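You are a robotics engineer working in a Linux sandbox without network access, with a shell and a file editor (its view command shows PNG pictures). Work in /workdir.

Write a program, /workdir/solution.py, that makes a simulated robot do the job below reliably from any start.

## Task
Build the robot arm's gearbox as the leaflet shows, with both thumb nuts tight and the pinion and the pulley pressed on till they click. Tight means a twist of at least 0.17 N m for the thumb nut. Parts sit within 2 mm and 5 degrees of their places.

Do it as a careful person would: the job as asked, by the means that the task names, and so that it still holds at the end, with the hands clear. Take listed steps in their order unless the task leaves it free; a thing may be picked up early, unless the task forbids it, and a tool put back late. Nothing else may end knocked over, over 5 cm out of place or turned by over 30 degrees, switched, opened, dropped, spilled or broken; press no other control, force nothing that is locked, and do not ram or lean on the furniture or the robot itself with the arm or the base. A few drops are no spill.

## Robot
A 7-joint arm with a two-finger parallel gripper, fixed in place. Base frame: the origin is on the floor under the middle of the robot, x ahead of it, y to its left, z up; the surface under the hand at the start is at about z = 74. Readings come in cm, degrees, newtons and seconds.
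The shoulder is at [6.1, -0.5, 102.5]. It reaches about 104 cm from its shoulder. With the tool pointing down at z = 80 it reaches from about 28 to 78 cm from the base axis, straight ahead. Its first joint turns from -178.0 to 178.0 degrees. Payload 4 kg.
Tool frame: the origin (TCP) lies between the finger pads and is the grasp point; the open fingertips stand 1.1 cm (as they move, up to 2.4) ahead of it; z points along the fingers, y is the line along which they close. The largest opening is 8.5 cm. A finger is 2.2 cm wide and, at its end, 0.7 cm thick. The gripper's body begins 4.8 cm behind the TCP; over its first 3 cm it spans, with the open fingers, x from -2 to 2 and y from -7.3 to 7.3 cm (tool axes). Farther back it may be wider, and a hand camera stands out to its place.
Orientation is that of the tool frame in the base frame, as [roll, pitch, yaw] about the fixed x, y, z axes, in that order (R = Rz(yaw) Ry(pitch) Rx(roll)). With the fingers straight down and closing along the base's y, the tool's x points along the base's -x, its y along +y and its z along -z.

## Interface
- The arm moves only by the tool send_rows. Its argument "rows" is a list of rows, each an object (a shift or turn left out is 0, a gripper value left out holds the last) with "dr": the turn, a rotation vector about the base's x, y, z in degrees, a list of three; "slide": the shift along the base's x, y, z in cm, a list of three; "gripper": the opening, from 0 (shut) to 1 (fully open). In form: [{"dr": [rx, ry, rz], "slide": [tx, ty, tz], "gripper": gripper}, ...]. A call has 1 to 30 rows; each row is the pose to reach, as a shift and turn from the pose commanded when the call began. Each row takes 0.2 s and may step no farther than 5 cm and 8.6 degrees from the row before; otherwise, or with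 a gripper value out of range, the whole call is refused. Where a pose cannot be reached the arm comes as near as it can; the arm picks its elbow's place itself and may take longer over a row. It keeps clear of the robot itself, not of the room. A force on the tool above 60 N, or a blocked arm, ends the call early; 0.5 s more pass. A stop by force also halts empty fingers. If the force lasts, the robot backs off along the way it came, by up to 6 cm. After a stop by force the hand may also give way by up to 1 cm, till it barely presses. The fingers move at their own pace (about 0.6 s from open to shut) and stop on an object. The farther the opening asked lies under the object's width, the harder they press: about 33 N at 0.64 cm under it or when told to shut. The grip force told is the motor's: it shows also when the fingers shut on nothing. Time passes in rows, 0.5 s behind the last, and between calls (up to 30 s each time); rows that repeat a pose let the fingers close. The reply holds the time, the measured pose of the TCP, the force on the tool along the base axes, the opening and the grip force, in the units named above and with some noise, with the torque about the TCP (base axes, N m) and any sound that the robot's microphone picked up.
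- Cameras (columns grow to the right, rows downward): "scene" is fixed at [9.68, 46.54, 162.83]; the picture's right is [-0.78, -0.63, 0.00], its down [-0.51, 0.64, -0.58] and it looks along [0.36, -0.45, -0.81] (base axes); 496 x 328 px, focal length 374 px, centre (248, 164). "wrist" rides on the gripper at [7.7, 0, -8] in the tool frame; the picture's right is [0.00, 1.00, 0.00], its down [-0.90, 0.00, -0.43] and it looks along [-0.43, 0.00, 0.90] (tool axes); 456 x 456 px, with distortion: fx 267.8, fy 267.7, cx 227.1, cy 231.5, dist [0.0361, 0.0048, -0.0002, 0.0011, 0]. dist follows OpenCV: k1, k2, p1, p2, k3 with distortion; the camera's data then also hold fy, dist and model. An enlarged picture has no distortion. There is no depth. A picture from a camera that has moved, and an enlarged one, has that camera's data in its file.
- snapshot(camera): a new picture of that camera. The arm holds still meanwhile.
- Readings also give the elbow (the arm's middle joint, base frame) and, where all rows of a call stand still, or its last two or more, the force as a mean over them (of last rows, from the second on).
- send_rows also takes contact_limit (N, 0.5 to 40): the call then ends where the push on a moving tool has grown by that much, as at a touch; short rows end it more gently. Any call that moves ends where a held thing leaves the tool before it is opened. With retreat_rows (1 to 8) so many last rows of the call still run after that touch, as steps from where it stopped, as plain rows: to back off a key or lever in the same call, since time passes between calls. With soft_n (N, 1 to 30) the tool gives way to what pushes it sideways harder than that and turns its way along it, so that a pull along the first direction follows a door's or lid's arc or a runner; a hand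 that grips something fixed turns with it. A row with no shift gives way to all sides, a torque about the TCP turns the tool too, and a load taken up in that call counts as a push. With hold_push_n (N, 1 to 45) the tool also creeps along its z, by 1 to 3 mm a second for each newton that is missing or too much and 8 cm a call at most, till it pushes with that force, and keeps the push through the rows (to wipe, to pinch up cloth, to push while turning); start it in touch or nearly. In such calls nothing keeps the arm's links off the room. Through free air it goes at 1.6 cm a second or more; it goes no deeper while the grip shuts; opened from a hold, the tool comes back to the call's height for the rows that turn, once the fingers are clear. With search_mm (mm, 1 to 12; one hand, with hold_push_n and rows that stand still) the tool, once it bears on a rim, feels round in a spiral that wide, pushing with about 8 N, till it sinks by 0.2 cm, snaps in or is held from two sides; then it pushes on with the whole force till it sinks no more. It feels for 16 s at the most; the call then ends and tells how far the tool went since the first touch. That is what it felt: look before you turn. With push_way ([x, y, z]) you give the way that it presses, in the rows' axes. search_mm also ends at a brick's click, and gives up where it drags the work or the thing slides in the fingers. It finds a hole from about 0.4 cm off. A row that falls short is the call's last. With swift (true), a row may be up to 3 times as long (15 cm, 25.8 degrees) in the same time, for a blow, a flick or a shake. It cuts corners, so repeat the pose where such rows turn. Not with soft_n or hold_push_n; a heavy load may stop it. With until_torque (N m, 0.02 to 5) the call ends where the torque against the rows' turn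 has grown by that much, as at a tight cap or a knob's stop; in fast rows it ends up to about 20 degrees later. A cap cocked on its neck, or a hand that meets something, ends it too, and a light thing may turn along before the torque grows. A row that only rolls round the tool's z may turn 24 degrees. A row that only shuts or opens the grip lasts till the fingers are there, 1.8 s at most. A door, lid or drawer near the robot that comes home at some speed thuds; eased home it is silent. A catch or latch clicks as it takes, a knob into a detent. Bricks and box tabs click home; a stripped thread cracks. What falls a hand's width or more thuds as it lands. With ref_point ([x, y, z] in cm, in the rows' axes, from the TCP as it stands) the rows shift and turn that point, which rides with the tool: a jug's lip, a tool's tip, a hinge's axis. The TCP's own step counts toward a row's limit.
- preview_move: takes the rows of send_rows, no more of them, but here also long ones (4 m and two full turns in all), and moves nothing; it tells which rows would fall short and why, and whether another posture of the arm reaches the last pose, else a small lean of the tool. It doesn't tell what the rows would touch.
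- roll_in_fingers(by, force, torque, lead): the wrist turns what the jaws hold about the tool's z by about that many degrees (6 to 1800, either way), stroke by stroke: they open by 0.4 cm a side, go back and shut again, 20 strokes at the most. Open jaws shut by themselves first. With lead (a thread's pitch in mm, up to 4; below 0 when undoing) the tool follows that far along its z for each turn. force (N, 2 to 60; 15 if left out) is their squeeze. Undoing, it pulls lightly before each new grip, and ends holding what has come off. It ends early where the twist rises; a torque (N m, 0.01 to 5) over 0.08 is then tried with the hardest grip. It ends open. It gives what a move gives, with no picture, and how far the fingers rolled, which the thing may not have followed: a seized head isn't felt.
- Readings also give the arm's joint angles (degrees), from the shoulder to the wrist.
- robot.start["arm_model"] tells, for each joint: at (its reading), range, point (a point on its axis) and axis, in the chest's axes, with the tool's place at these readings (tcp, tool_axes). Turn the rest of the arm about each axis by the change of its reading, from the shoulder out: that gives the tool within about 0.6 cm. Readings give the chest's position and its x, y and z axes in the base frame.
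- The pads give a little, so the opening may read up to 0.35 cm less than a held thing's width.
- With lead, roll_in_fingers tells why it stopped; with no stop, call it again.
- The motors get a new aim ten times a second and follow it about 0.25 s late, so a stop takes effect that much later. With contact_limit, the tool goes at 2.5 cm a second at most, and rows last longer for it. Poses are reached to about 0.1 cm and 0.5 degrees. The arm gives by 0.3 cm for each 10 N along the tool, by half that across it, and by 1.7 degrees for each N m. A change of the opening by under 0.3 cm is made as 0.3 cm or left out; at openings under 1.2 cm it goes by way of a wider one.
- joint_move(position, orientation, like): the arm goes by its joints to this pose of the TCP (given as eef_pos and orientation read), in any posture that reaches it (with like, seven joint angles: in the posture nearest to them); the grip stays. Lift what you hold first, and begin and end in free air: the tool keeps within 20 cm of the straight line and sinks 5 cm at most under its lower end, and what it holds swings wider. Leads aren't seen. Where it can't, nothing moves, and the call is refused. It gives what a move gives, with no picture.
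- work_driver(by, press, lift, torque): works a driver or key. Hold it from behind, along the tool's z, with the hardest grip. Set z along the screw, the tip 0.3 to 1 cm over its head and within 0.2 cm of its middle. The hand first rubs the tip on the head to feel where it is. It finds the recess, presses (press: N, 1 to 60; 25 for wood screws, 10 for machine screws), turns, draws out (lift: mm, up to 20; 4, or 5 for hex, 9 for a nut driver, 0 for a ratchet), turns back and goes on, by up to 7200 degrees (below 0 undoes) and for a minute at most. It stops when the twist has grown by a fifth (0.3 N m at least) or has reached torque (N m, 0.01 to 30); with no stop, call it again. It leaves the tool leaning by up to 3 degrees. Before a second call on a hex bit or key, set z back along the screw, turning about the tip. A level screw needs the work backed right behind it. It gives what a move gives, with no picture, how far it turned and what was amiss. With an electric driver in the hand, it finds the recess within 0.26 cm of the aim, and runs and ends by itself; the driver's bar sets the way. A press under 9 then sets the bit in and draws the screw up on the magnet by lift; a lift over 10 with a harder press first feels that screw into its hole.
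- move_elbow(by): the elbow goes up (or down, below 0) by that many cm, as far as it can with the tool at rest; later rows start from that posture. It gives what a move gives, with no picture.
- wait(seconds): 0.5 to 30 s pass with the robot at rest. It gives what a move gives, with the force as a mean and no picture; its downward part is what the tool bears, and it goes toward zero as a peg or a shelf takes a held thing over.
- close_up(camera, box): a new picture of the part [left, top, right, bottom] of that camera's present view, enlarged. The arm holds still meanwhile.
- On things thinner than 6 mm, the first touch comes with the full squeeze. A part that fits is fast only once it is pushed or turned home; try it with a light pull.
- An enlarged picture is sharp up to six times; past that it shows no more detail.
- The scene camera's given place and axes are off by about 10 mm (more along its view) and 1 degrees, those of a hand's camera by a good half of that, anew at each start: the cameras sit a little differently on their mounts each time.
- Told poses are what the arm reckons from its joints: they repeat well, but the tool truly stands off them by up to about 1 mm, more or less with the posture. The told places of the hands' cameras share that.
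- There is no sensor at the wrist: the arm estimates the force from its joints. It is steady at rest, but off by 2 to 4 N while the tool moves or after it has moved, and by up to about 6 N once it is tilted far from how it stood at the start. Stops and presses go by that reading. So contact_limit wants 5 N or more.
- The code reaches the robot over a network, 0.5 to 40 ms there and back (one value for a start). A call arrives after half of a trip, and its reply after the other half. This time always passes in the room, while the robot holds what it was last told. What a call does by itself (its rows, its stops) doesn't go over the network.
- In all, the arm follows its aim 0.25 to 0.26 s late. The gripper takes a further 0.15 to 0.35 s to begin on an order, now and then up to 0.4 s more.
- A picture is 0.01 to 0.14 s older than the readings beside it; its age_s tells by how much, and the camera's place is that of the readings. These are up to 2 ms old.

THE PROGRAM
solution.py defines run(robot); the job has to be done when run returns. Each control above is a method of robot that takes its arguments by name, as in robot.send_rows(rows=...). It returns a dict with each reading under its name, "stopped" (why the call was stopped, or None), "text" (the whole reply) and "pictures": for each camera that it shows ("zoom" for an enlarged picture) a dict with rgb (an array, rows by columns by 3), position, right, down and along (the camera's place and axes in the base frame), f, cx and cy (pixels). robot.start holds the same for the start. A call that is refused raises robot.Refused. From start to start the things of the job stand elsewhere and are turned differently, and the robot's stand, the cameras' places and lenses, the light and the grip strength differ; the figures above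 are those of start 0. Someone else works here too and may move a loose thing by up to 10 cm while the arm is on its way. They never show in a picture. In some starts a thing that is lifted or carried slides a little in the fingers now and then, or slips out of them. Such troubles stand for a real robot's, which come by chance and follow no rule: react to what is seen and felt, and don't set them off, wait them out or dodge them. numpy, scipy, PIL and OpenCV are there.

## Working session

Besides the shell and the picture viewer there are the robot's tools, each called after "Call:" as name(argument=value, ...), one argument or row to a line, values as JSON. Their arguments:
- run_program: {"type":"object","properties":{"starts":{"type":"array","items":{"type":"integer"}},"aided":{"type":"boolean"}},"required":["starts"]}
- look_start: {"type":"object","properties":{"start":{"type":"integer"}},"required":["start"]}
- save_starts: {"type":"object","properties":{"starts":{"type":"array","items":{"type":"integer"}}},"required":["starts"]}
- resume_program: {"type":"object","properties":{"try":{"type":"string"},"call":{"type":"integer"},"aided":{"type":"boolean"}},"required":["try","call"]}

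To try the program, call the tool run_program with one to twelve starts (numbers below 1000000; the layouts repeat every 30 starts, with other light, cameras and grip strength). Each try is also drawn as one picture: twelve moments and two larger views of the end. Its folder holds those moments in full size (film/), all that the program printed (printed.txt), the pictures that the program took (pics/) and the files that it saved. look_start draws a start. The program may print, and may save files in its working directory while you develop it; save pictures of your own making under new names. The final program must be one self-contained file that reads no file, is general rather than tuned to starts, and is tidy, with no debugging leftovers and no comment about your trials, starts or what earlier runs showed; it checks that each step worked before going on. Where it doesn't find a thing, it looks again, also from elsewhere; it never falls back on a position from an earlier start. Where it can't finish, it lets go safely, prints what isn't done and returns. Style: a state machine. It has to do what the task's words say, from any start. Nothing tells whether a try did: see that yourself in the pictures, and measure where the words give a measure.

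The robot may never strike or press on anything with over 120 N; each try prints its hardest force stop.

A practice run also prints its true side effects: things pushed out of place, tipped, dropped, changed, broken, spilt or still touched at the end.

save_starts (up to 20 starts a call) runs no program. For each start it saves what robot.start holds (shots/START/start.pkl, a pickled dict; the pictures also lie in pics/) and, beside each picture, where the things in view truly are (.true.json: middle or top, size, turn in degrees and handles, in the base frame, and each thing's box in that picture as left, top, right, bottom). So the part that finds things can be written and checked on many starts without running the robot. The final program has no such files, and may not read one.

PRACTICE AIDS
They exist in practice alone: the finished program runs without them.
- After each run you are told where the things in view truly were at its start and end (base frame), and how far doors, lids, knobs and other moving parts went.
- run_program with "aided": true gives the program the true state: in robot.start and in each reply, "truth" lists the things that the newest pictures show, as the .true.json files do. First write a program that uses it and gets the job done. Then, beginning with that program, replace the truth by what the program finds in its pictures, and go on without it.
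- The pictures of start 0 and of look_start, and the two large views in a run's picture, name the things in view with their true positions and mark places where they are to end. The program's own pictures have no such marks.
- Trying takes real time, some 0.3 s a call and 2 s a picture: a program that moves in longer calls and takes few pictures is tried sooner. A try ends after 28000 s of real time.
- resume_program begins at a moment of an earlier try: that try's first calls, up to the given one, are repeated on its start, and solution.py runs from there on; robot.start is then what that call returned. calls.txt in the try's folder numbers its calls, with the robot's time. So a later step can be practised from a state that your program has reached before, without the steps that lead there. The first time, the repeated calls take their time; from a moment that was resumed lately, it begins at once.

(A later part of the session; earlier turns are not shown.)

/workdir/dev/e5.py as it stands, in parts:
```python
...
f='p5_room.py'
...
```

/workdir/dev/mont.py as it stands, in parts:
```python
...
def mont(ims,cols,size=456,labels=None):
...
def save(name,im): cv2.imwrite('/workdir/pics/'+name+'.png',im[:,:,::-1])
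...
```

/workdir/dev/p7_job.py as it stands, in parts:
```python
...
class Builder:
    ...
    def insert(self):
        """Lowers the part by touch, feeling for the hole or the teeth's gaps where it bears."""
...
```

```bash
cd /workdir; cat dev/p2_shapes.py; cat dev/mont.py
```

```text
# ---------------------------------------------------------------- shapes

class Shape:
    """A body in its own axes (z up from its foot): its solid, and the edges a picture shows."""

    SPACING = 0.09
    SKIN = 0.03
    MARCH = np.r_[0.1, 0.2, 0.32, 0.46, np.arange(0.62, 20.0, 0.25)]

    def __init__(self):
        self.drums, self.slabs, self.bores, self.lines = [], [], [], []
        self.last_eye, self.last_edges = np.full(3, np.inf), None

    def line(self, start, end, weight=1.0, spacing=SPACING):
        span = np.subtract(end, start, dtype=float)
        count = max(2, round(np.linalg.norm(span) / spacing))
        points = start + span * ((np.arange(count) + 0.5) / count)[:, None]
        return np.column_stack([points, np.tile(unit(span), (count, 1)), np.full(count, weight)])

    def ring(self, radius, z, x=0.0, weight=1.0):
        angle = np.linspace(0, 2 * np.pi, max(24, round(2 * np.pi * radius / self.SPACING)), endpoint=False)
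        c, s, one = np.cos(angle), np.sin(angle), np.ones_like(angle)
        self.lines.append(np.column_stack([x + radius * c, radius * s, z * one, -s, c, 0 * one, weight * one]))
        return self

    def drum(self, radius, low, high, x=0.0, bevels=(0.0, 0.0)):
        """An upright cylinder, with the bevels of its lower and upper rim."""
        self.drums.append((x, radius, low, high, bevels, True))
        for z, bevel, inward in ((low, bevels[0], 1), (high, bevels[1], -1)):
            self.ring(radius - bevel, z, x)
            if bevel:
                self.ring(radius, z + inward * bevel, x, 0.6)
        return self

    def bore(self, radius, low, high, x=0.0, bevel=0.0):
        self.bores.append((x, radius, low, high, bevel))
        for z, inward in ((low, 1), (high, -1)):
            self.ring(radius, z + inward * bevel, x)
            if bevel:
                self.ring(radius + bevel, z, x, 0.4)
        return self

    def gear(self, teeth, root, tip, low, high):
        self.drums.append((0.0, (root + tip) / 2 - 0.1, low, high, (0.0, 0.0), False))
        for k in range(teeth):
            spin = turn([0, 0, 360 * k / teeth])
            for z, inward in ((low, 1), (high, -1)):
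                for side in (-1, 1):
                    flank = [root, side * 0.12, z + inward * 0.04], [tip, side * 0.03, z + inward * 0.04]
                    self.lines.append(self.line(spin @ flank[0], spin @ flank[1], 0.7))
                gap = turn([0, 0, 180 / teeth]) @ spin
                self.lines.append(self.line(gap @ [root, -0.08, z], gap @ [root, 0.08, z], 0.7))
        return self

    def slab(self, low, high):
        """A box between two corners."""
        self.slabs.append((np.array(low, float), np.array(high, float)))
        corners = [(low[0], low[1]), (high[0], low[1]), (high[0], high[1]), (low[0], high[1])]
        for z in (low[2], high[2]):
            for k in range(4):
                self.lines.append(self.line((*corners[k - 1], z), (*corners[k], z), 1.0, 0.2))
        return self

    def contains(self, points):
        x, y, z = np.moveaxis(points, -1, 0)
        inside = np.zeros(x.shape, bool)
        for at, radius, low, high, bevels, _ in self.drums:
            room = radius - np.maximum(np.maximum(bevels[0] - (z - low), bevels[1] - (high - z)), 0)
            inside |= (np.hypot(x - at, y) < room - self.SKIN) & (z > low + self.SKIN) & (z < high - self.SKIN)
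        for low, high in self.slabs:
            inside |= ((points > low + self.SKIN) & (points < high - self.SKIN)).all(-1)
        for at, radius, low, high, bevel in self.bores:
            room = radius + np.maximum(bevel - np.minimum(z - low, high - z), 0)
            inside &= ~((np.hypot(x - at, y) < room + self.SKIN) & (z > low - self.SKIN) & (z < high + self.SKIN))
        return inside

    @cached_property
    def ball(self):
        """The middle and the radius of a ball that holds the shape."""
        points = np.vstack(list(self.hulls()) or [np.zeros(3)])
        middle = (points.min(0) + points.max(0)) / 2
        return middle, np.linalg.norm(points - middle, axis=1).max() + 0.05

    @cached_property
    def boxes(self):
        """The low and the high corners of a box round each convex piece."""
        return np.array([(points.min(0), points.max(0)) for points in self.hulls()]).transpose(1, 0, 2)

    def hides(self, points, eye):
        rays, (middle, radius) = unit(eye - points), self.ball
        nearest = ((middle - points) * rays).sum(1)
        hidden = np.linalg.norm(points + nearest[:, None] * rays - middle, axis=1) < radius
        steps = np.maximum(nearest[hidden] - radius, 0)[:, None] + self.MARCH[self.MARCH < 2 * radius]
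        hidden[hidden] = self.contains(points[hidden, None] + steps[..., None] * rays[hidden, None]).any(1)
        return hidden

    def edges(self, eye):
        """Rows of point, tangent and weight for the edges that can be seen from eye."""
        if np.linalg.norm(eye - self.last_eye) > 0.25:
            self.last_eye, self.last_edges = eye, self.trace(eye)
        return self.last_edges

    def trace(self, eye):
        lines = list(self.lines)
        for x, radius, low, high, bevels, smooth in self.drums:
            if smooth and high - low > 0.5 and apart(eye, (x, 0)) > 0.12 * abs(eye[2]) + radius:
                way = bearing_of(eye - [x, 0, 0])
                spread = math.degrees(math.acos(radius / apart(eye, (x, 0))))
                spacing = self.SPACING / (apart(eye, (x, 0)) / np.linalg.norm(eye - [x, 0, high]))
                for side in (-1, 1):
                    foot = [x, 0, 0] + radius * heading(way + side * spread)
                    lines.append(self.line(at_height(foot, low + bevels[0]),
                                           at_height(foot, high - bevels[1]), 1.0, spacing))
        lines = np.vstack(lines)
        return lines[~self.hides(lines[:, :3], eye)]

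    @cached_property
    def cloud(self):
        """Points all over the outside."""
        points = []
        for x, radius, low, high, _, smooth in self.drums:
            rim = np.array([heading(a) for a in range(0, 360, 15 if radius > 1.2 else 45)])
            points += [[x, 0, z] + (radius if smooth else radius + 0.3) * share * rim
                       for z in np.linspace(low, high, math.ceil(high - low) + 1) for share in (0.5, 1.0)]
        for low, high in self.slabs:
            grid = np.meshgrid(*[np.linspace(a, b, math.ceil((b - a) / 0.7) + 1) for a, b in zip(low, high)])
            points.append(np.column_stack([axis.ravel() for axis in grid]))
        return np.vstack(points)

    def hulls(self):
        """The corner points of each convex piece."""
        rim = np.array([heading(a) for a in range(0, 360, 20)])
        for x, radius, low, high, _, smooth in self.drums:
            yield np.vstack([[x, 0, z] + (radius if smooth else radius + 0.3) * rim for z in (low, high)])
        for low, high in self.slabs:
            yield np.array([[x, y, z] for x in (low[0], high[0]) for y in (low[1], high[1])
                            for z in (low[2], high[2])])


class Assembly(Shape):
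    """Several things as one shape."""

    def __init__(self, members):
        super().__init__()
        self.members = list(members)

    def hides(self, points, eye):
        return np.any([thing.shape.hides(thing.local(points), thing.local(eye)) for thing in self.members], 0)

    def trace(self, eye):
        return np.vstack([np.column_stack(thing.edges(eye, [other for other in self.members if other is not thing]))
                          for thing in self.members])

    def hulls(self):
        return [points for thing in self.members for points in thing.hulls()]

    @cached_property
    def cloud(self):
        return np.vstack([thing.world(thing.shape.cloud) for thing in self.members])


@dataclass(eq=False)
class Thing:
    """A shape at a place."""
    kind: str
    position: np.ndarray
    axes: np.ndarray = field(default_factory=lambda: np.eye(3))
    score: float = 0.0
    shape: Shape = None

    def __post_init__(self):
        self.position = np.array(self.position, float)
        self.shape = self.shape or SHAPES[self.kind]

    def world(self, points):
        return np.asarray(points, float) @ self.axes.T + self.position

    def local(self, points):
        return (np.asarray(points, float) - self.position) @ self.axes

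    def moved(self, shift=(0, 0, 0), twist=(0, 0, 0), pivot=None):
        spin = turn(twist)
        pivot = self.position if pivot is None else pivot
        return Thing(self.kind, pivot + spin @ (self.position - pivot) + shift, spin @ self.axes,
                     self.score, self.shape)

    def foot_down(self):
        """The same thing; if its ends are alike, with the lower one called its foot."""
        flip = self.kind in SYMMETRIC and self.tilt > 90
        return self.moved(twist=180 * flip * self.axes[:, 0], pivot=self.middle)

    def relative_to(self, other):
        return Thing(self.kind, other.local(self.position), other.axes.T @ self.axes, self.score, self.shape)

    def carried_by(self, other):
        """The inverse of relative_to."""
        return Thing(self.kind, other.world(self.position), other.axes @ self.axes, self.score, self.shape)

    def edges(self, eye, screens=()):
        """Points, tangents and weights of the edges seen from eye, past the screening things."""
        lines = self.shape.edges(self.local(eye))
        points = self.world(lines[:, :3])
        seen = np.ones(len(points), bool)
        for screen in screens:
            seen &= ~screen.shape.hides(screen.local(points), screen.local(eye))
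        return points[seen], lines[seen, 3:6] @ self.axes.T, lines[seen, 6]

    def hulls(self):
        return [self.world(points) for points in self.shape.hulls()]

    def pieces(self):
        if isinstance(self.shape, Assembly):
            return [member.carried_by(self) for member in self.shape.members]
        return [self]

    @property
    def yaw(self):
        return bearing_of(self.axes[:, 0])

    @property
    def tilt(self):
        return math.degrees(math.acos(np.clip(self.axes[2, 2], -1, 1)))

    @property
    def floor(self):
        """The height of its lowest point."""
        return min(points[:, 2].min() for points in self.hulls())

    @property
    def top(self):
        return max(points[:, 2].max() for points in self.hulls())

    @property
    def toppled(self):
        return self.tilt > (35 if self.kind == "bridge" else 8)

    @property
    def middle(self):
        return self.world(self.shape.ball[0])


# Places along the frame, and heights over its foot.
MOTOR, AXLES, STUDS = -5.6, (-2.2, 1.2, 4.6), (-9.2, 9.2)
PLATE, BOSS, MOTOR_TOP, STUD_TOP = 6.2, 6.3, 7.6, 12.1
AXLE_FOOT, AXLE_TOP = 5.0, 10.8
RACK_SLOTS, RACK_FLOOR = (-4.4, 0.0, 4.4), 0.4


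def frame_shape():
    shape = Shape().slab((-10.4, -3.2, 5.2), (10.4, 3.2, PLATE))
    shape.slabs.append((np.array([-10.8, -4.0, 0.0]), np.array([10.8, 4.0, 0.4])))
    shape.ring(0.85, PLATE + 0.05, MOTOR).drum(0.25, BOSS, MOTOR_TOP, MOTOR, (0, 0.07))
    for x in AXLES:
        shape.ring(0.85, BOSS, x, 0.5).ring(0.5, BOSS, x, 0.7).ring(0.41, PLATE, x, 2.0)
    for x in STUDS:
        shape.drum(0.3, PLATE, STUD_TOP, x, (0, 0.1))
    return shape


def bridge_shape():
    shape = Shape().slab((-10.4, -2.4, 0), (10.4, 2.4, 1.0))
    for x in AXLES[:2]:
        shape.bore(0.43, 0, 1.0, x, 0.09)
    for x in STUDS:
        shape.bore(0.34, 0, 1.0, x, 0.09)
    shape.bores.append((AXLES[2], 1.77, 0.5, 1.2, 0.0))
    return shape.bore(1.09, 0, 0.5, AXLES[2]).ring(1.77, 0.9, AXLES[2]).ring(1.87, 1.0, AXLES[2], 0.6)


def rack_shape():
    shape = Shape().slab((-6.2, -1.5, 0.3), (6.2, 1.5, 1.8)).slab((-6.2, -2.1, 0), (6.2, 2.1, 0.3))
    for x in RACK_SLOTS:
        shape.bore(0.44, RACK_FLOOR, 1.8, x)
    return shape


def bearing_shape():
    shape = Shape().drum(1.75, 0, 1.0, bevels=(0.06, 0.06)).bore(0.85, 0, 1.0, bevel=0.065)
    for z in (0.0, 1.0):
        shape.ring(1.49, z, weight=2.0).ring(1.11, z, weight=2.0)
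    return shape


def pulley_shape():
    shape = Shape().drum(1.7, 0, 0.15).drum(1.7, 1.27, 1.4)
    shape.drums.append((0.0, 1.48, 0.1, 1.3, (0.0, 0.0), True))
    return shape.ring(0.66, 0.0)


SHAPES = {
    "frame": frame_shape(),
    "bridge": bridge_shape(),
    "hole": Shape().ring(0.41, -0.1).ring(0.5, 0.0, weight=0.5).ring(0.85, 0.0, weight=0.3),
    "shaft": Shape().drum(0.25, BOSS - MOTOR_TOP, 0, bevels=(0, 0.07)),
    "stud": Shape().drum(0.3, -1.2, 0, bevels=(0, 0.1)),
    "rack": rack_shape(),
    "leaflet": Shape().slab((-22, -0.2, 0), (22, 0.4, 31)),
    "pinion": Shape().gear(10, 0.76, 1.16, 0, 1.4).bore(0.25, 0, 1.4, bevel=0.09),
    "axle": Shape().drum(0.4, 0, 5.8, bevels=(0.12, 0.12)).ring(0.28, 0, weight=2.0).ring(0.28, 5.8, weight=2.0),
    "double gear": Shape().gear(24, 2.16, 2.55, 0, 1.0).gear(10, 0.76, 1.16, 0.9, 2.3).bore(0.42, 0, 2.3, bevel=0.08),
    "output gear": Shape().gear(24, 2.16, 2.55, 0, 1.0).drum(0.82, 1.0, 2.7, bevels=(0, 0.07))
                          .drum(0.64, 2.7, 4.0, bevels=(0, 0.12)).ring(0.42, 0.0),
    "short spacer": Shape().drum(0.7, 0, 1.2).bore(0.42, 0, 1.2, bevel=0.08),
    "long spacer": Shape().drum(0.7, 0, 2.4).bore(0.42, 0, 2.4, bevel=0.08),
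    "pillar": Shape().drum(0.85, 0, 3.7).bore(0.335, 0, 3.7, bevel=0.1),
    "thumb nut": Shape().drum(1.08, 0.5, 1.4).drum(0.65, 0, 0.5).bore(0.32, 0, 1.4).ring(0.32, 1.4),
    "bearing": bearing_shape(),
    "pulley": pulley_shape(),
}
HEIGHTS = {kind: shape.cloud[:, 2].max() for kind, shape in SHAPES.items() if kind != "hole"}
RADII = {kind: np.hypot(*SHAPES[kind].cloud[:, :2].T).max() for kind in HEIGHTS}
RESTS = {kind: (0, 90) for kind in HEIGHTS} | {
    "double gear": (0, 90, 137, 180), "output gear": (0, 90, 123), "thumb nut": (0, 49, 90, 180),
    "pulley": (0, 90, 180), "bridge": (0,)}
SYMMETRIC = ("pinion", "axle", "short spacer", "long spacer", "pillar", "bearing")
TOOTH_PITCH = {"pinion": 36.0, "double gear": 15.0, "output gear": 15.0}


def finger_shape(opening):
    shape, tip = Shape(), tip_reach(opening)
    for side in (-1, 1):
        ys = sorted([side * (opening / 2 - 0.04), side * (opening / 2 + 1.4)])
        shape.slab((-1.25, ys[0], tip - 5.0), (1.25, ys[1], tip + 0.12))
    return shape


@lru_cache(64)
def hand_body(opening):
    """Boxes round the fingers, their links, the body, the cameras and the wrist, in tool axes."""
    shape, tip, half = Shape(), tip_reach(opening), opening / 2
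    knuckle = 6.0 + 0.16 * opening
    for wide, inner, outer, back, front in (
            (1.1, half, half + 0.75, tip - 3.8, tip),
            (0.9, half + 0.75, half + 1.45, tip - 3.8, tip - 0.5),
            (1.4, half, half + 2.6, tip - 5.6, tip - 3.7),
            (2.0, max(half - 1, 1.0), (half + 2.6 + knuckle) / 2, -4.8, tip - 5.6),
            (2.0, 0.0, knuckle, -9.0, -4.8)):
        shape.slab((-wide, inner, back), (wide, outer, front)).slab((-wide, -outer, back), (wide, -inner, front))
    shape.slab((3.5, -2.4, -12.0), (11.0, 2.4, -6.6)).slab((-6.0, -2.0, -13.0), (-3.0, 2.0, -8.3))
    shape.slab((-4.2, -4.4, -33.0), (4.2, 4.4, -7.8)).slab((3.5, -4.6, -17.0), (8.6, 4.6, -12.8))
    return Thing("hand", np.zeros(3), shape=shape)

import sys,pickle,cv2,numpy as np
def mont(ims,cols,size=456,labels=None):
    out=[]
    for i,im in enumerate(ims):
        im=cv2.resize(im,(size,int(size*im.shape[0]/im.shape[1])),interpolation=cv2.INTER_AREA if size<im.shape[1] else cv2.INTER_CUBIC)
        c=np.zeros((size,size,3),np.uint8); c[:im.shape[0]]=im[:size]
        if labels: cv2.putText(c,str(labels[i]),(4,16),0,0.5,(0,0,0),3); cv2.putText(c,str(labels[i]),(4,16),0,0.5,(255,255,0),1)
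        out.append(c)
    while len(out)%cols: out.append(np.zeros_like(out[0]))
    return np.vstack([np.hstack(out[i:i+cols]) for i in range(0,len(out),cols)])
def save(name,im): cv2.imwrite('/workdir/pics/'+name+'.png',im[:,:,::-1])
import glob
def picfile(run,n):
    d=f'/workdir/runs/{run}/'
    calls=[int(l[1:l.index(']')]) for l in open(d+'replies.txt') if l[0]=='[' and l.split()[1] in('snapshot','close_up')]
    files=sorted((f for f in glob.glob(d+'pics/*.png') if not f.split('/')[-1].startswith('000_')),key=lambda f:int(f.split('/')[-1].split('_')[0]))
    assert len(files)==len(calls),(len(files),len(calls))
    return files[calls.index(n)]
```

```bash
cd /workdir/dev; cat > /tmp/mm.py <<'E'
import sys,cv2,glob
sys.path.insert(0,'/workdir/dev')
from mont import *
def pics(run):
    d=f'/workdir/runs/{run}/'
    calls=[int(l.split()[0]) for l in open(d+'calls.txt') if l.split()[-1] in('snapshot','close_up')]
    files=sorted((f for f in glob.glob(d+'pics/*.png') if not f.split('/')[-1].startswith('000_')),key=lambda f:int(f.split('/')[-1].split('_')[0]))
    assert len(files)==len(calls),(len(files),len(calls))
    return dict(zip(calls,files))
if __name__=='__main__':
    run,a,b,name=sys.argv[1],int(sys.argv[2]),int(sys.argv[3]),sys.argv[4]
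    P=pics(run); ks=[k for k in P if a<=k<=b]
    n=len(ks); cols=4 if n<=16 else 6
    save(name,mont([cv2.imread(P[k])[:,:,::-1] for k in ks],cols,400 if n<=16 else 270,ks))
E
timeout 100 python /tmp/mm.py 046_start97 326 385 m97; grep -c "" ../runs/046_start98/calls.txt; grep -n roll_in ../runs/046_start98/calls.txt | head -3
```

```text
928
764:764 1664.3 s roll_in_fingers
766:766 1735.5 s roll_in_fingers
768:768 1786.0 s roll_in_fingers
```

View /workdir/pics/m97.png

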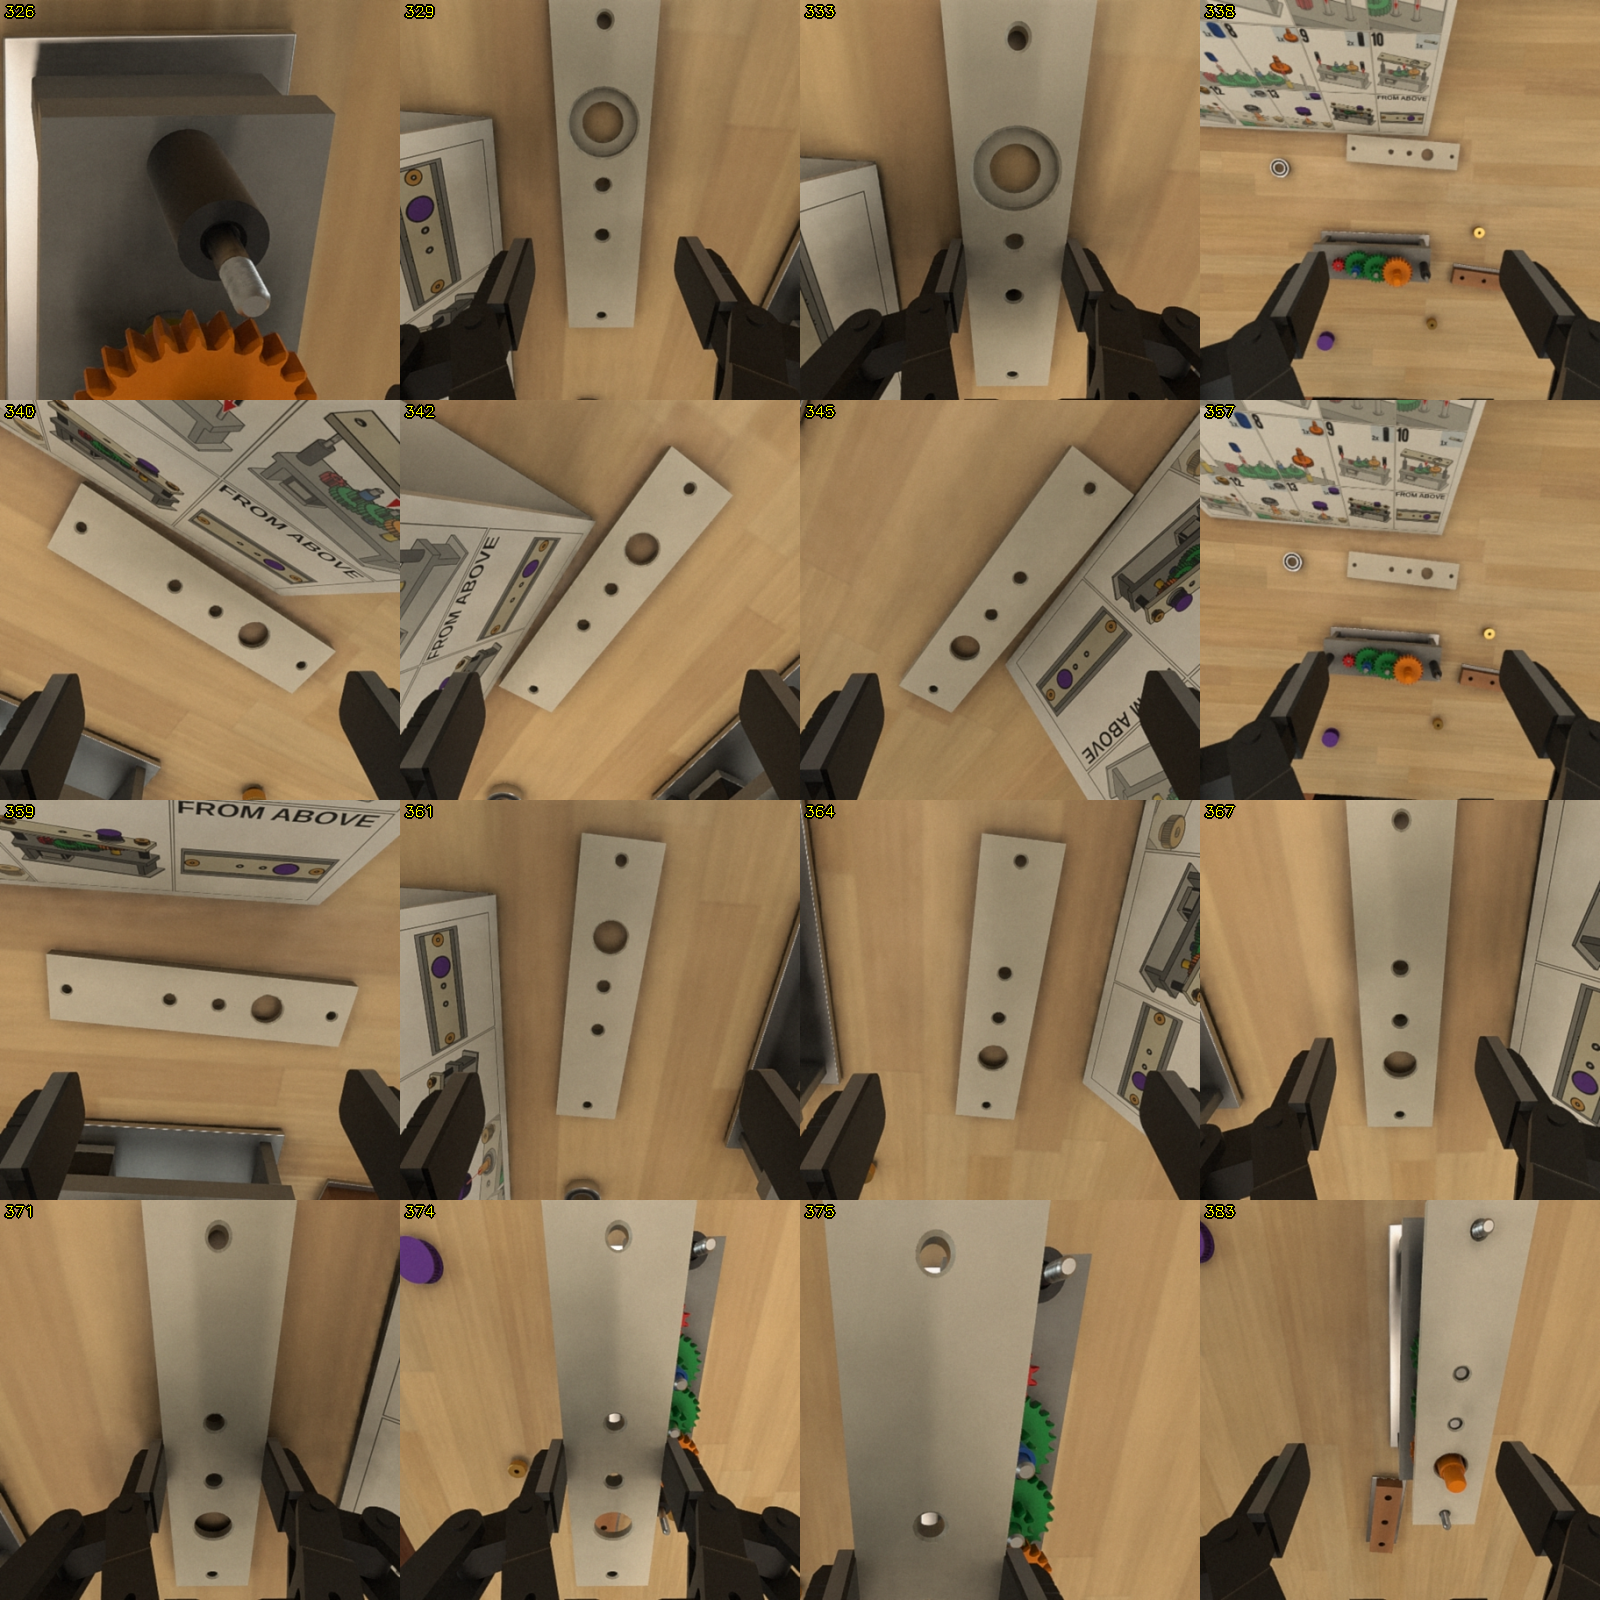

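```bash
cd /workdir/dev; timeout 100 python - <<'E'
import sys; sys.path.insert(0,'/tmp')
from mm import *
P=pics('046_start98'); ks=[k for k in P if 360<=k<=760]
print(len(ks),ks)
for i in range(0,len(ks),48):
    kk=ks[i:i+48]
    save(f'm98_{i//48}',mont([cv2.imread(P[k])[:,:,::-1] for k in kk],8,220,kk))
E
```

```text
170 [360, 363, 367, 370, 371, 380, 383, 387, 390, 391, 400, 403, 407, 410, 411, 414, 415, 417, 419, 423, 434, 435, 436, 438, 441, 444, 446, 448, 450, 452, 454, 456, 458, 459, 461, 463, 466, 468, 469, 470, 472, 474, 477, 479, 481, 483, 485, 487, 490, 492, 494, 497, 499, 501, 504, 506, 508, 511, 513, 515, 517, 518, 519, 521, 523, 527, 529, 530, 531, 532, 533, 535, 537, 540, 542, 544, 546, 548, 549, 550, 551, 553, 555, 558, 560, 562, 565, 567, 569, 571, 573, 574, 576, 577, 579, 580, 582, 584, 585, 586, 588, 589, 590, 591, 593, 595, 599, 601, 602, 603, 605, 607, 610, 612, 613, 614, 615, 616, 617, 618, 619, 620, 621, 623, 625, 628, 630, 631, 632, 633, 635, 637, 640, 642, 644, 648, 660, 661, 662, 664, 666, 669, 672, 679, 680, 681, 683, 685, 688, 691, 700, 701, 703, 705, 708, 711, 715, 719, 722, 725, 727, 730, 734, 737, 738, 746, 749, 753, 756, 757]
```

View /workdir/pics/m98_0.png

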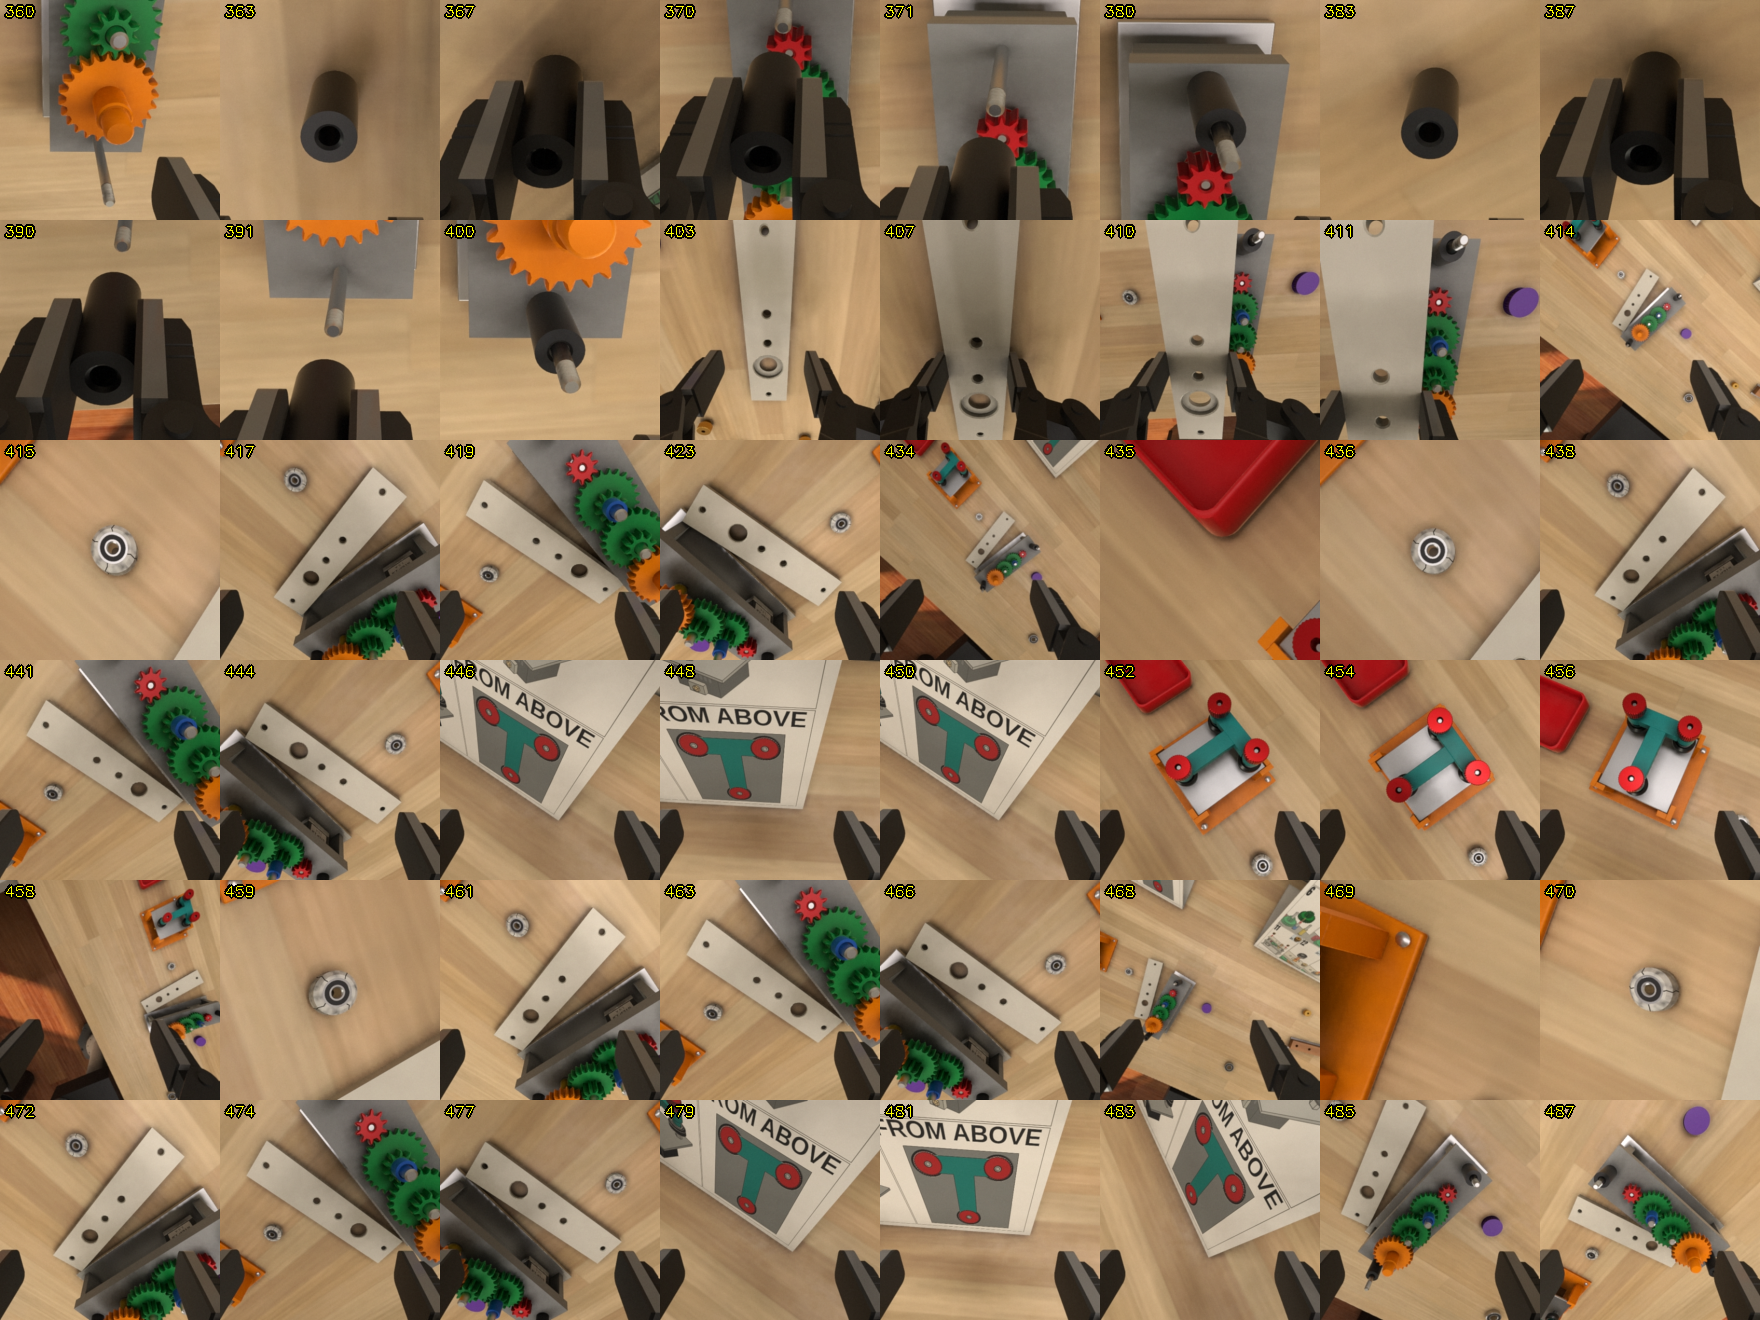

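```bash
cd /workdir/dev; timeout 100 python - <<'E'
import sys; sys.path.insert(0,'/tmp')
from mm import *
P=pics('046_start98'); ks=[k for k in P if 628<=k<=750]
print(len(ks),ks)
save(f'm98_1',mont([cv2.imread(P[k])[:,:,::-1] for k in ks],7,260,ks))
E
cat p1_arm.py
```

```text
42 [628, 630, 631, 632, 633, 635, 637, 640, 642, 644, 648, 660, 661, 662, 664, 666, 669, 672, 679, 680, 681, 683, 685, 688, 691, 700, 701, 703, 705, 708, 711, 715, 719, 722, 725, 727, 730, 734, 737, 738, 746, 749]

# ---------------------------------------------------------------- the arm

SHOULDER = np.array([6.1, 0.0, 102.5])
UPPER_ARM, FOREARM, HAND_LENGTH = 42.08, 31.43, 30.95
FULL_OPENING = 8.5


def azimuth(point):
    return bearing_of(np.asarray(point) - SHOULDER)


def tip_reach(opening):
    """How far the fingertips stand ahead of the TCP."""
    return float(np.interp(opening, [0, 1.7, 2.6, 3.8, 5.1, 6.8, 8.5],
                           [2.38, 2.42, 2.39, 2.29, 2.08, 1.66, 1.09]))


def posture(position, axes, leeway=0.0):
    """Joint angles with the elbow up for this pose, or None if it is not well within reach."""
    span = position - HAND_LENGTH * axes[:, 2] - SHOULDER
    length = np.linalg.norm(span)
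    if not 26 - leeway < length < 72.3 + leeway or math.hypot(span[0], span[1]) < 16 - leeway:
        return None
    swing = bearing_of(span)
    rise = math.asin(span[2] / length) + math.acos(
        (UPPER_ARM ** 2 + length ** 2 - FOREARM ** 2) / (2 * UPPER_ARM * length))
    upper = math.cos(rise) * heading(swing) + math.sin(rise) * UP
    fore = unit(span - UPPER_ARM * upper)
    side = heading(swing + 90)
    wrist = np.column_stack([np.cross(side, fore), side, fore]).T @ axes
    joints = np.array([swing, 90 - math.degrees(rise), 0.0, math.degrees(math.acos(upper @ fore)),
                       -bearing_of(wrist[:, 2]), math.degrees(math.acos(np.clip(wrist[2, 2], -1, 1))),
                       wrap(180 - math.degrees(math.atan2(wrist[2, 1], -wrist[2, 0])))])
    free = (abs(joints[4]) < 80 + 15 * leeway and 8 - 5 * leeway < joints[5] < 113 + 3 * leeway
            and abs(joints[6]) < 158 + 12 * leeway)
    return joints if free else None


def within_reach(point, yaw, lean, limit=99.0):
    """The station at this point, drawn toward the robot as far as its reach or the limit asks."""
    for out in np.arange(min(apart(point, SHOULDER), limit), 20.0, -0.5):
        place = at_height(SHOULDER + out * heading(azimuth(point)), point[2])
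        if posture(place, hand_axes(yaw, lean)) is not None:
            return place, yaw, lean
    return np.asarray(point, float), yaw, lean


def arc(start, end, step=4.5):
    """The poses between two stations (position, yaw, lean), on a way round the robot's base."""
    first, last = (np.array([azimuth(point), apart(point, SHOULDER), point[2], yaw, lean])
                   for point, yaw, lean in (start, end))
    last[3] = last[0] + wrap(last[3] - last[0])
    change = last - first
    length = np.linalg.norm([math.radians(change[0]) * max(first[1], last[1]), change[1], change[2]])
    count = max(1, math.ceil(max(length, 0.6 * math.hypot(change[3], change[4])) / step))
    stations = first + change * np.linspace(0, 1, count + 1)[1:, None]
    return [(at_height(SHOULDER + out * heading(around), z), hand_axes(yaw, lean))
            for around, out, z, yaw, lean in stations]


class Arm:
    """Moves the hand to absolute poses and keeps the latest readings."""

    def __init__(self, robot):
        self.robot = robot
        self.clicks = 0
        self.read(robot.start)
        self.aim, self.aim_axes = self.position.copy(), self.axes.copy()

    def read(self, reply):
        self.reply = reply
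        self.position = np.array(reply["eef_pos"], float)
        self.axes = Rotation.from_euler("xyz", reply["orientation"], degrees=True).as_matrix()
        self.force = np.array(reply["force"], float)  # DBG
        self.width = reply["width"]
        self.joints = np.array(reply["joint angles"], float)
        self.stopped = reply["stopped"]
        self.clicks += bool(re.search(r"heard:.*(snap|click)", reply["text"]))

    @property
    def yaw(self):
        """The way the camera side points, counted so that the wrist never passes its stop."""
        middle = self.joints[0] + self.joints[6]
        return middle + wrap(bearing_of(self.axes[:, 1]) + 90 - middle)

    @property
    def lean(self):
        return math.degrees(math.atan2(self.axes[2, 0], -self.axes[2, 2]))

    @property
    def station(self):
        return self.aim, self.yaw, self.lean

    @property
    def twisted(self):
        """Whether the wrist has flipped out of the posture."""
        return abs(self.joints[4]) > 110 or self.joints[5] < -10

    def trust_readings(self, share=1.0):
        """Draws the pose believed to be commanded toward the measured one."""
        self.aim = self.aim + share * (self.position - self.aim)
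        self.aim_axes = turn(share * turn_vector(self.axes @ self.aim_axes.T)) @ self.aim_axes

    def follow(self, poses, opening=None, **options):
        """Runs through poses, one a row; says whether all were run."""
        while poses:
            batch, poses = poses[:30], poses[30:]
            rows = []
            for position, axes in batch:
                rows.append({"slide": (position - self.aim).tolist(),
                             "dr": turn_vector(axes @ self.aim_axes.T).tolist()})
                if opening is not None:
                    rows[-1]["gripper"] = min(max(opening / FULL_OPENING, 0.0), 1.0)
            self.read(self.robot.send_rows(rows=rows, **options))
            if "out of reach" in self.reply["text"]:
                self.trust_readings()
                return False
            if self.stopped:
                line = batch[-1][0] - self.aim
                gone = (self.position - self.aim) @ line / max(line @ line, 1e-9)
                self.aim = self.aim + gone * line
                if np.linalg.norm(self.aim - self.position) > 0.3:
                    self.aim = self.position.copy()
                if np.linalg.norm(turn_vector(batch[-1][1] @ self.aim_axes.T)) > 1.0:
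                    self.aim_axes = self.axes.copy()
                return False
            self.aim, self.aim_axes = batch[-1]
        return True

    def line(self, position, axes=None, step=4.5, opening=None, **options):
        """A straight move with the shortest turn."""
        axes = self.aim_axes if axes is None else axes
        shift, twist = np.asarray(position, float) - self.aim, turn_vector(axes @ self.aim_axes.T)
        count = max(1, math.ceil(np.linalg.norm(shift) / step), math.ceil(np.linalg.norm(twist) / 8))
        return self.follow([(self.aim + shift * k / count, turn(twist * k / count) @ self.aim_axes)
                            for k in range(1, count + 1)], opening, **options)

    def swing(self, stations, opening=None):
        """A move through free air, by way of stations (position, yaw, lean)."""
        poses, start = [], self.station
        for end in stations:
            if np.linalg.norm(end[0] - start[0]) + abs(wrap(end[1] - start[1])) + abs(end[2] - start[2]) > 0.5:
                poses += arc(start, end)
                poses.append(poses[-1])
                start = (end[0], azimuth(end[0]) + wrap(end[1] - azimuth(end[0])), end[2])
        poses[-1:] = [(end[0], hand_axes(*end[1:]))]
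        parts = math.ceil(len(poses) / 24)
        done = all(self.follow(poses[len(poses) * k // parts:len(poses) * (k + 1) // parts], opening)
                   for k in range(parts))
        self.trust_readings(0.3 if np.linalg.norm(self.position - self.aim) < 0.3 else 0.0)
        return done

    def unfold(self, position, yaw, lean):
        """Takes up the elbow-up posture that all later moves keep."""
        axes = hand_axes(yaw, lean)
        self.read(self.robot.joint_move(
            position=np.asarray(position, float).tolist(), like=posture(position, axes).tolist(),
            orientation=Rotation.from_matrix(axes).as_euler("xyz", degrees=True).tolist()))
        self.trust_readings()

    def lift_elbow(self):
        """Brings back an elbow that has wandered aside."""
        if abs(self.joints[2]) > 30:
            note("ELBOW", self.joints)  # DBG
            self.read(self.robot.move_elbow(by=30))
            note("     ", self.joints, self.position - self.aim, self.stopped)  # DBG

    def push(self, force, rows=10, **options):
        """Bears down with a force."""
        self.read(self.robot.send_rows(rows=[{}] * rows, hold_push_n=force, **options))
        self.trust_readings()

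    def screw(self, angle, twist):
        """Rolls what is between the fingers down its thread; says whether the twist, in N m, was reached."""
        self.read(self.robot.roll_in_fingers(by=angle, force=15, torque=twist, lead=1.0))
        self.trust_readings()
        return "torque" in (self.stopped or "")

    def rise(self, height, step=1.0):
        done = self.line(self.aim + height * UP, step=step)
        if np.linalg.norm(self.position - self.aim) > 0.2:
            self.trust_readings()
        return done

    def grip(self, opening):
        self.read(self.robot.send_rows(rows=[{"gripper": min(max(opening / FULL_OPENING, 0.0), 1.0)}]))
```

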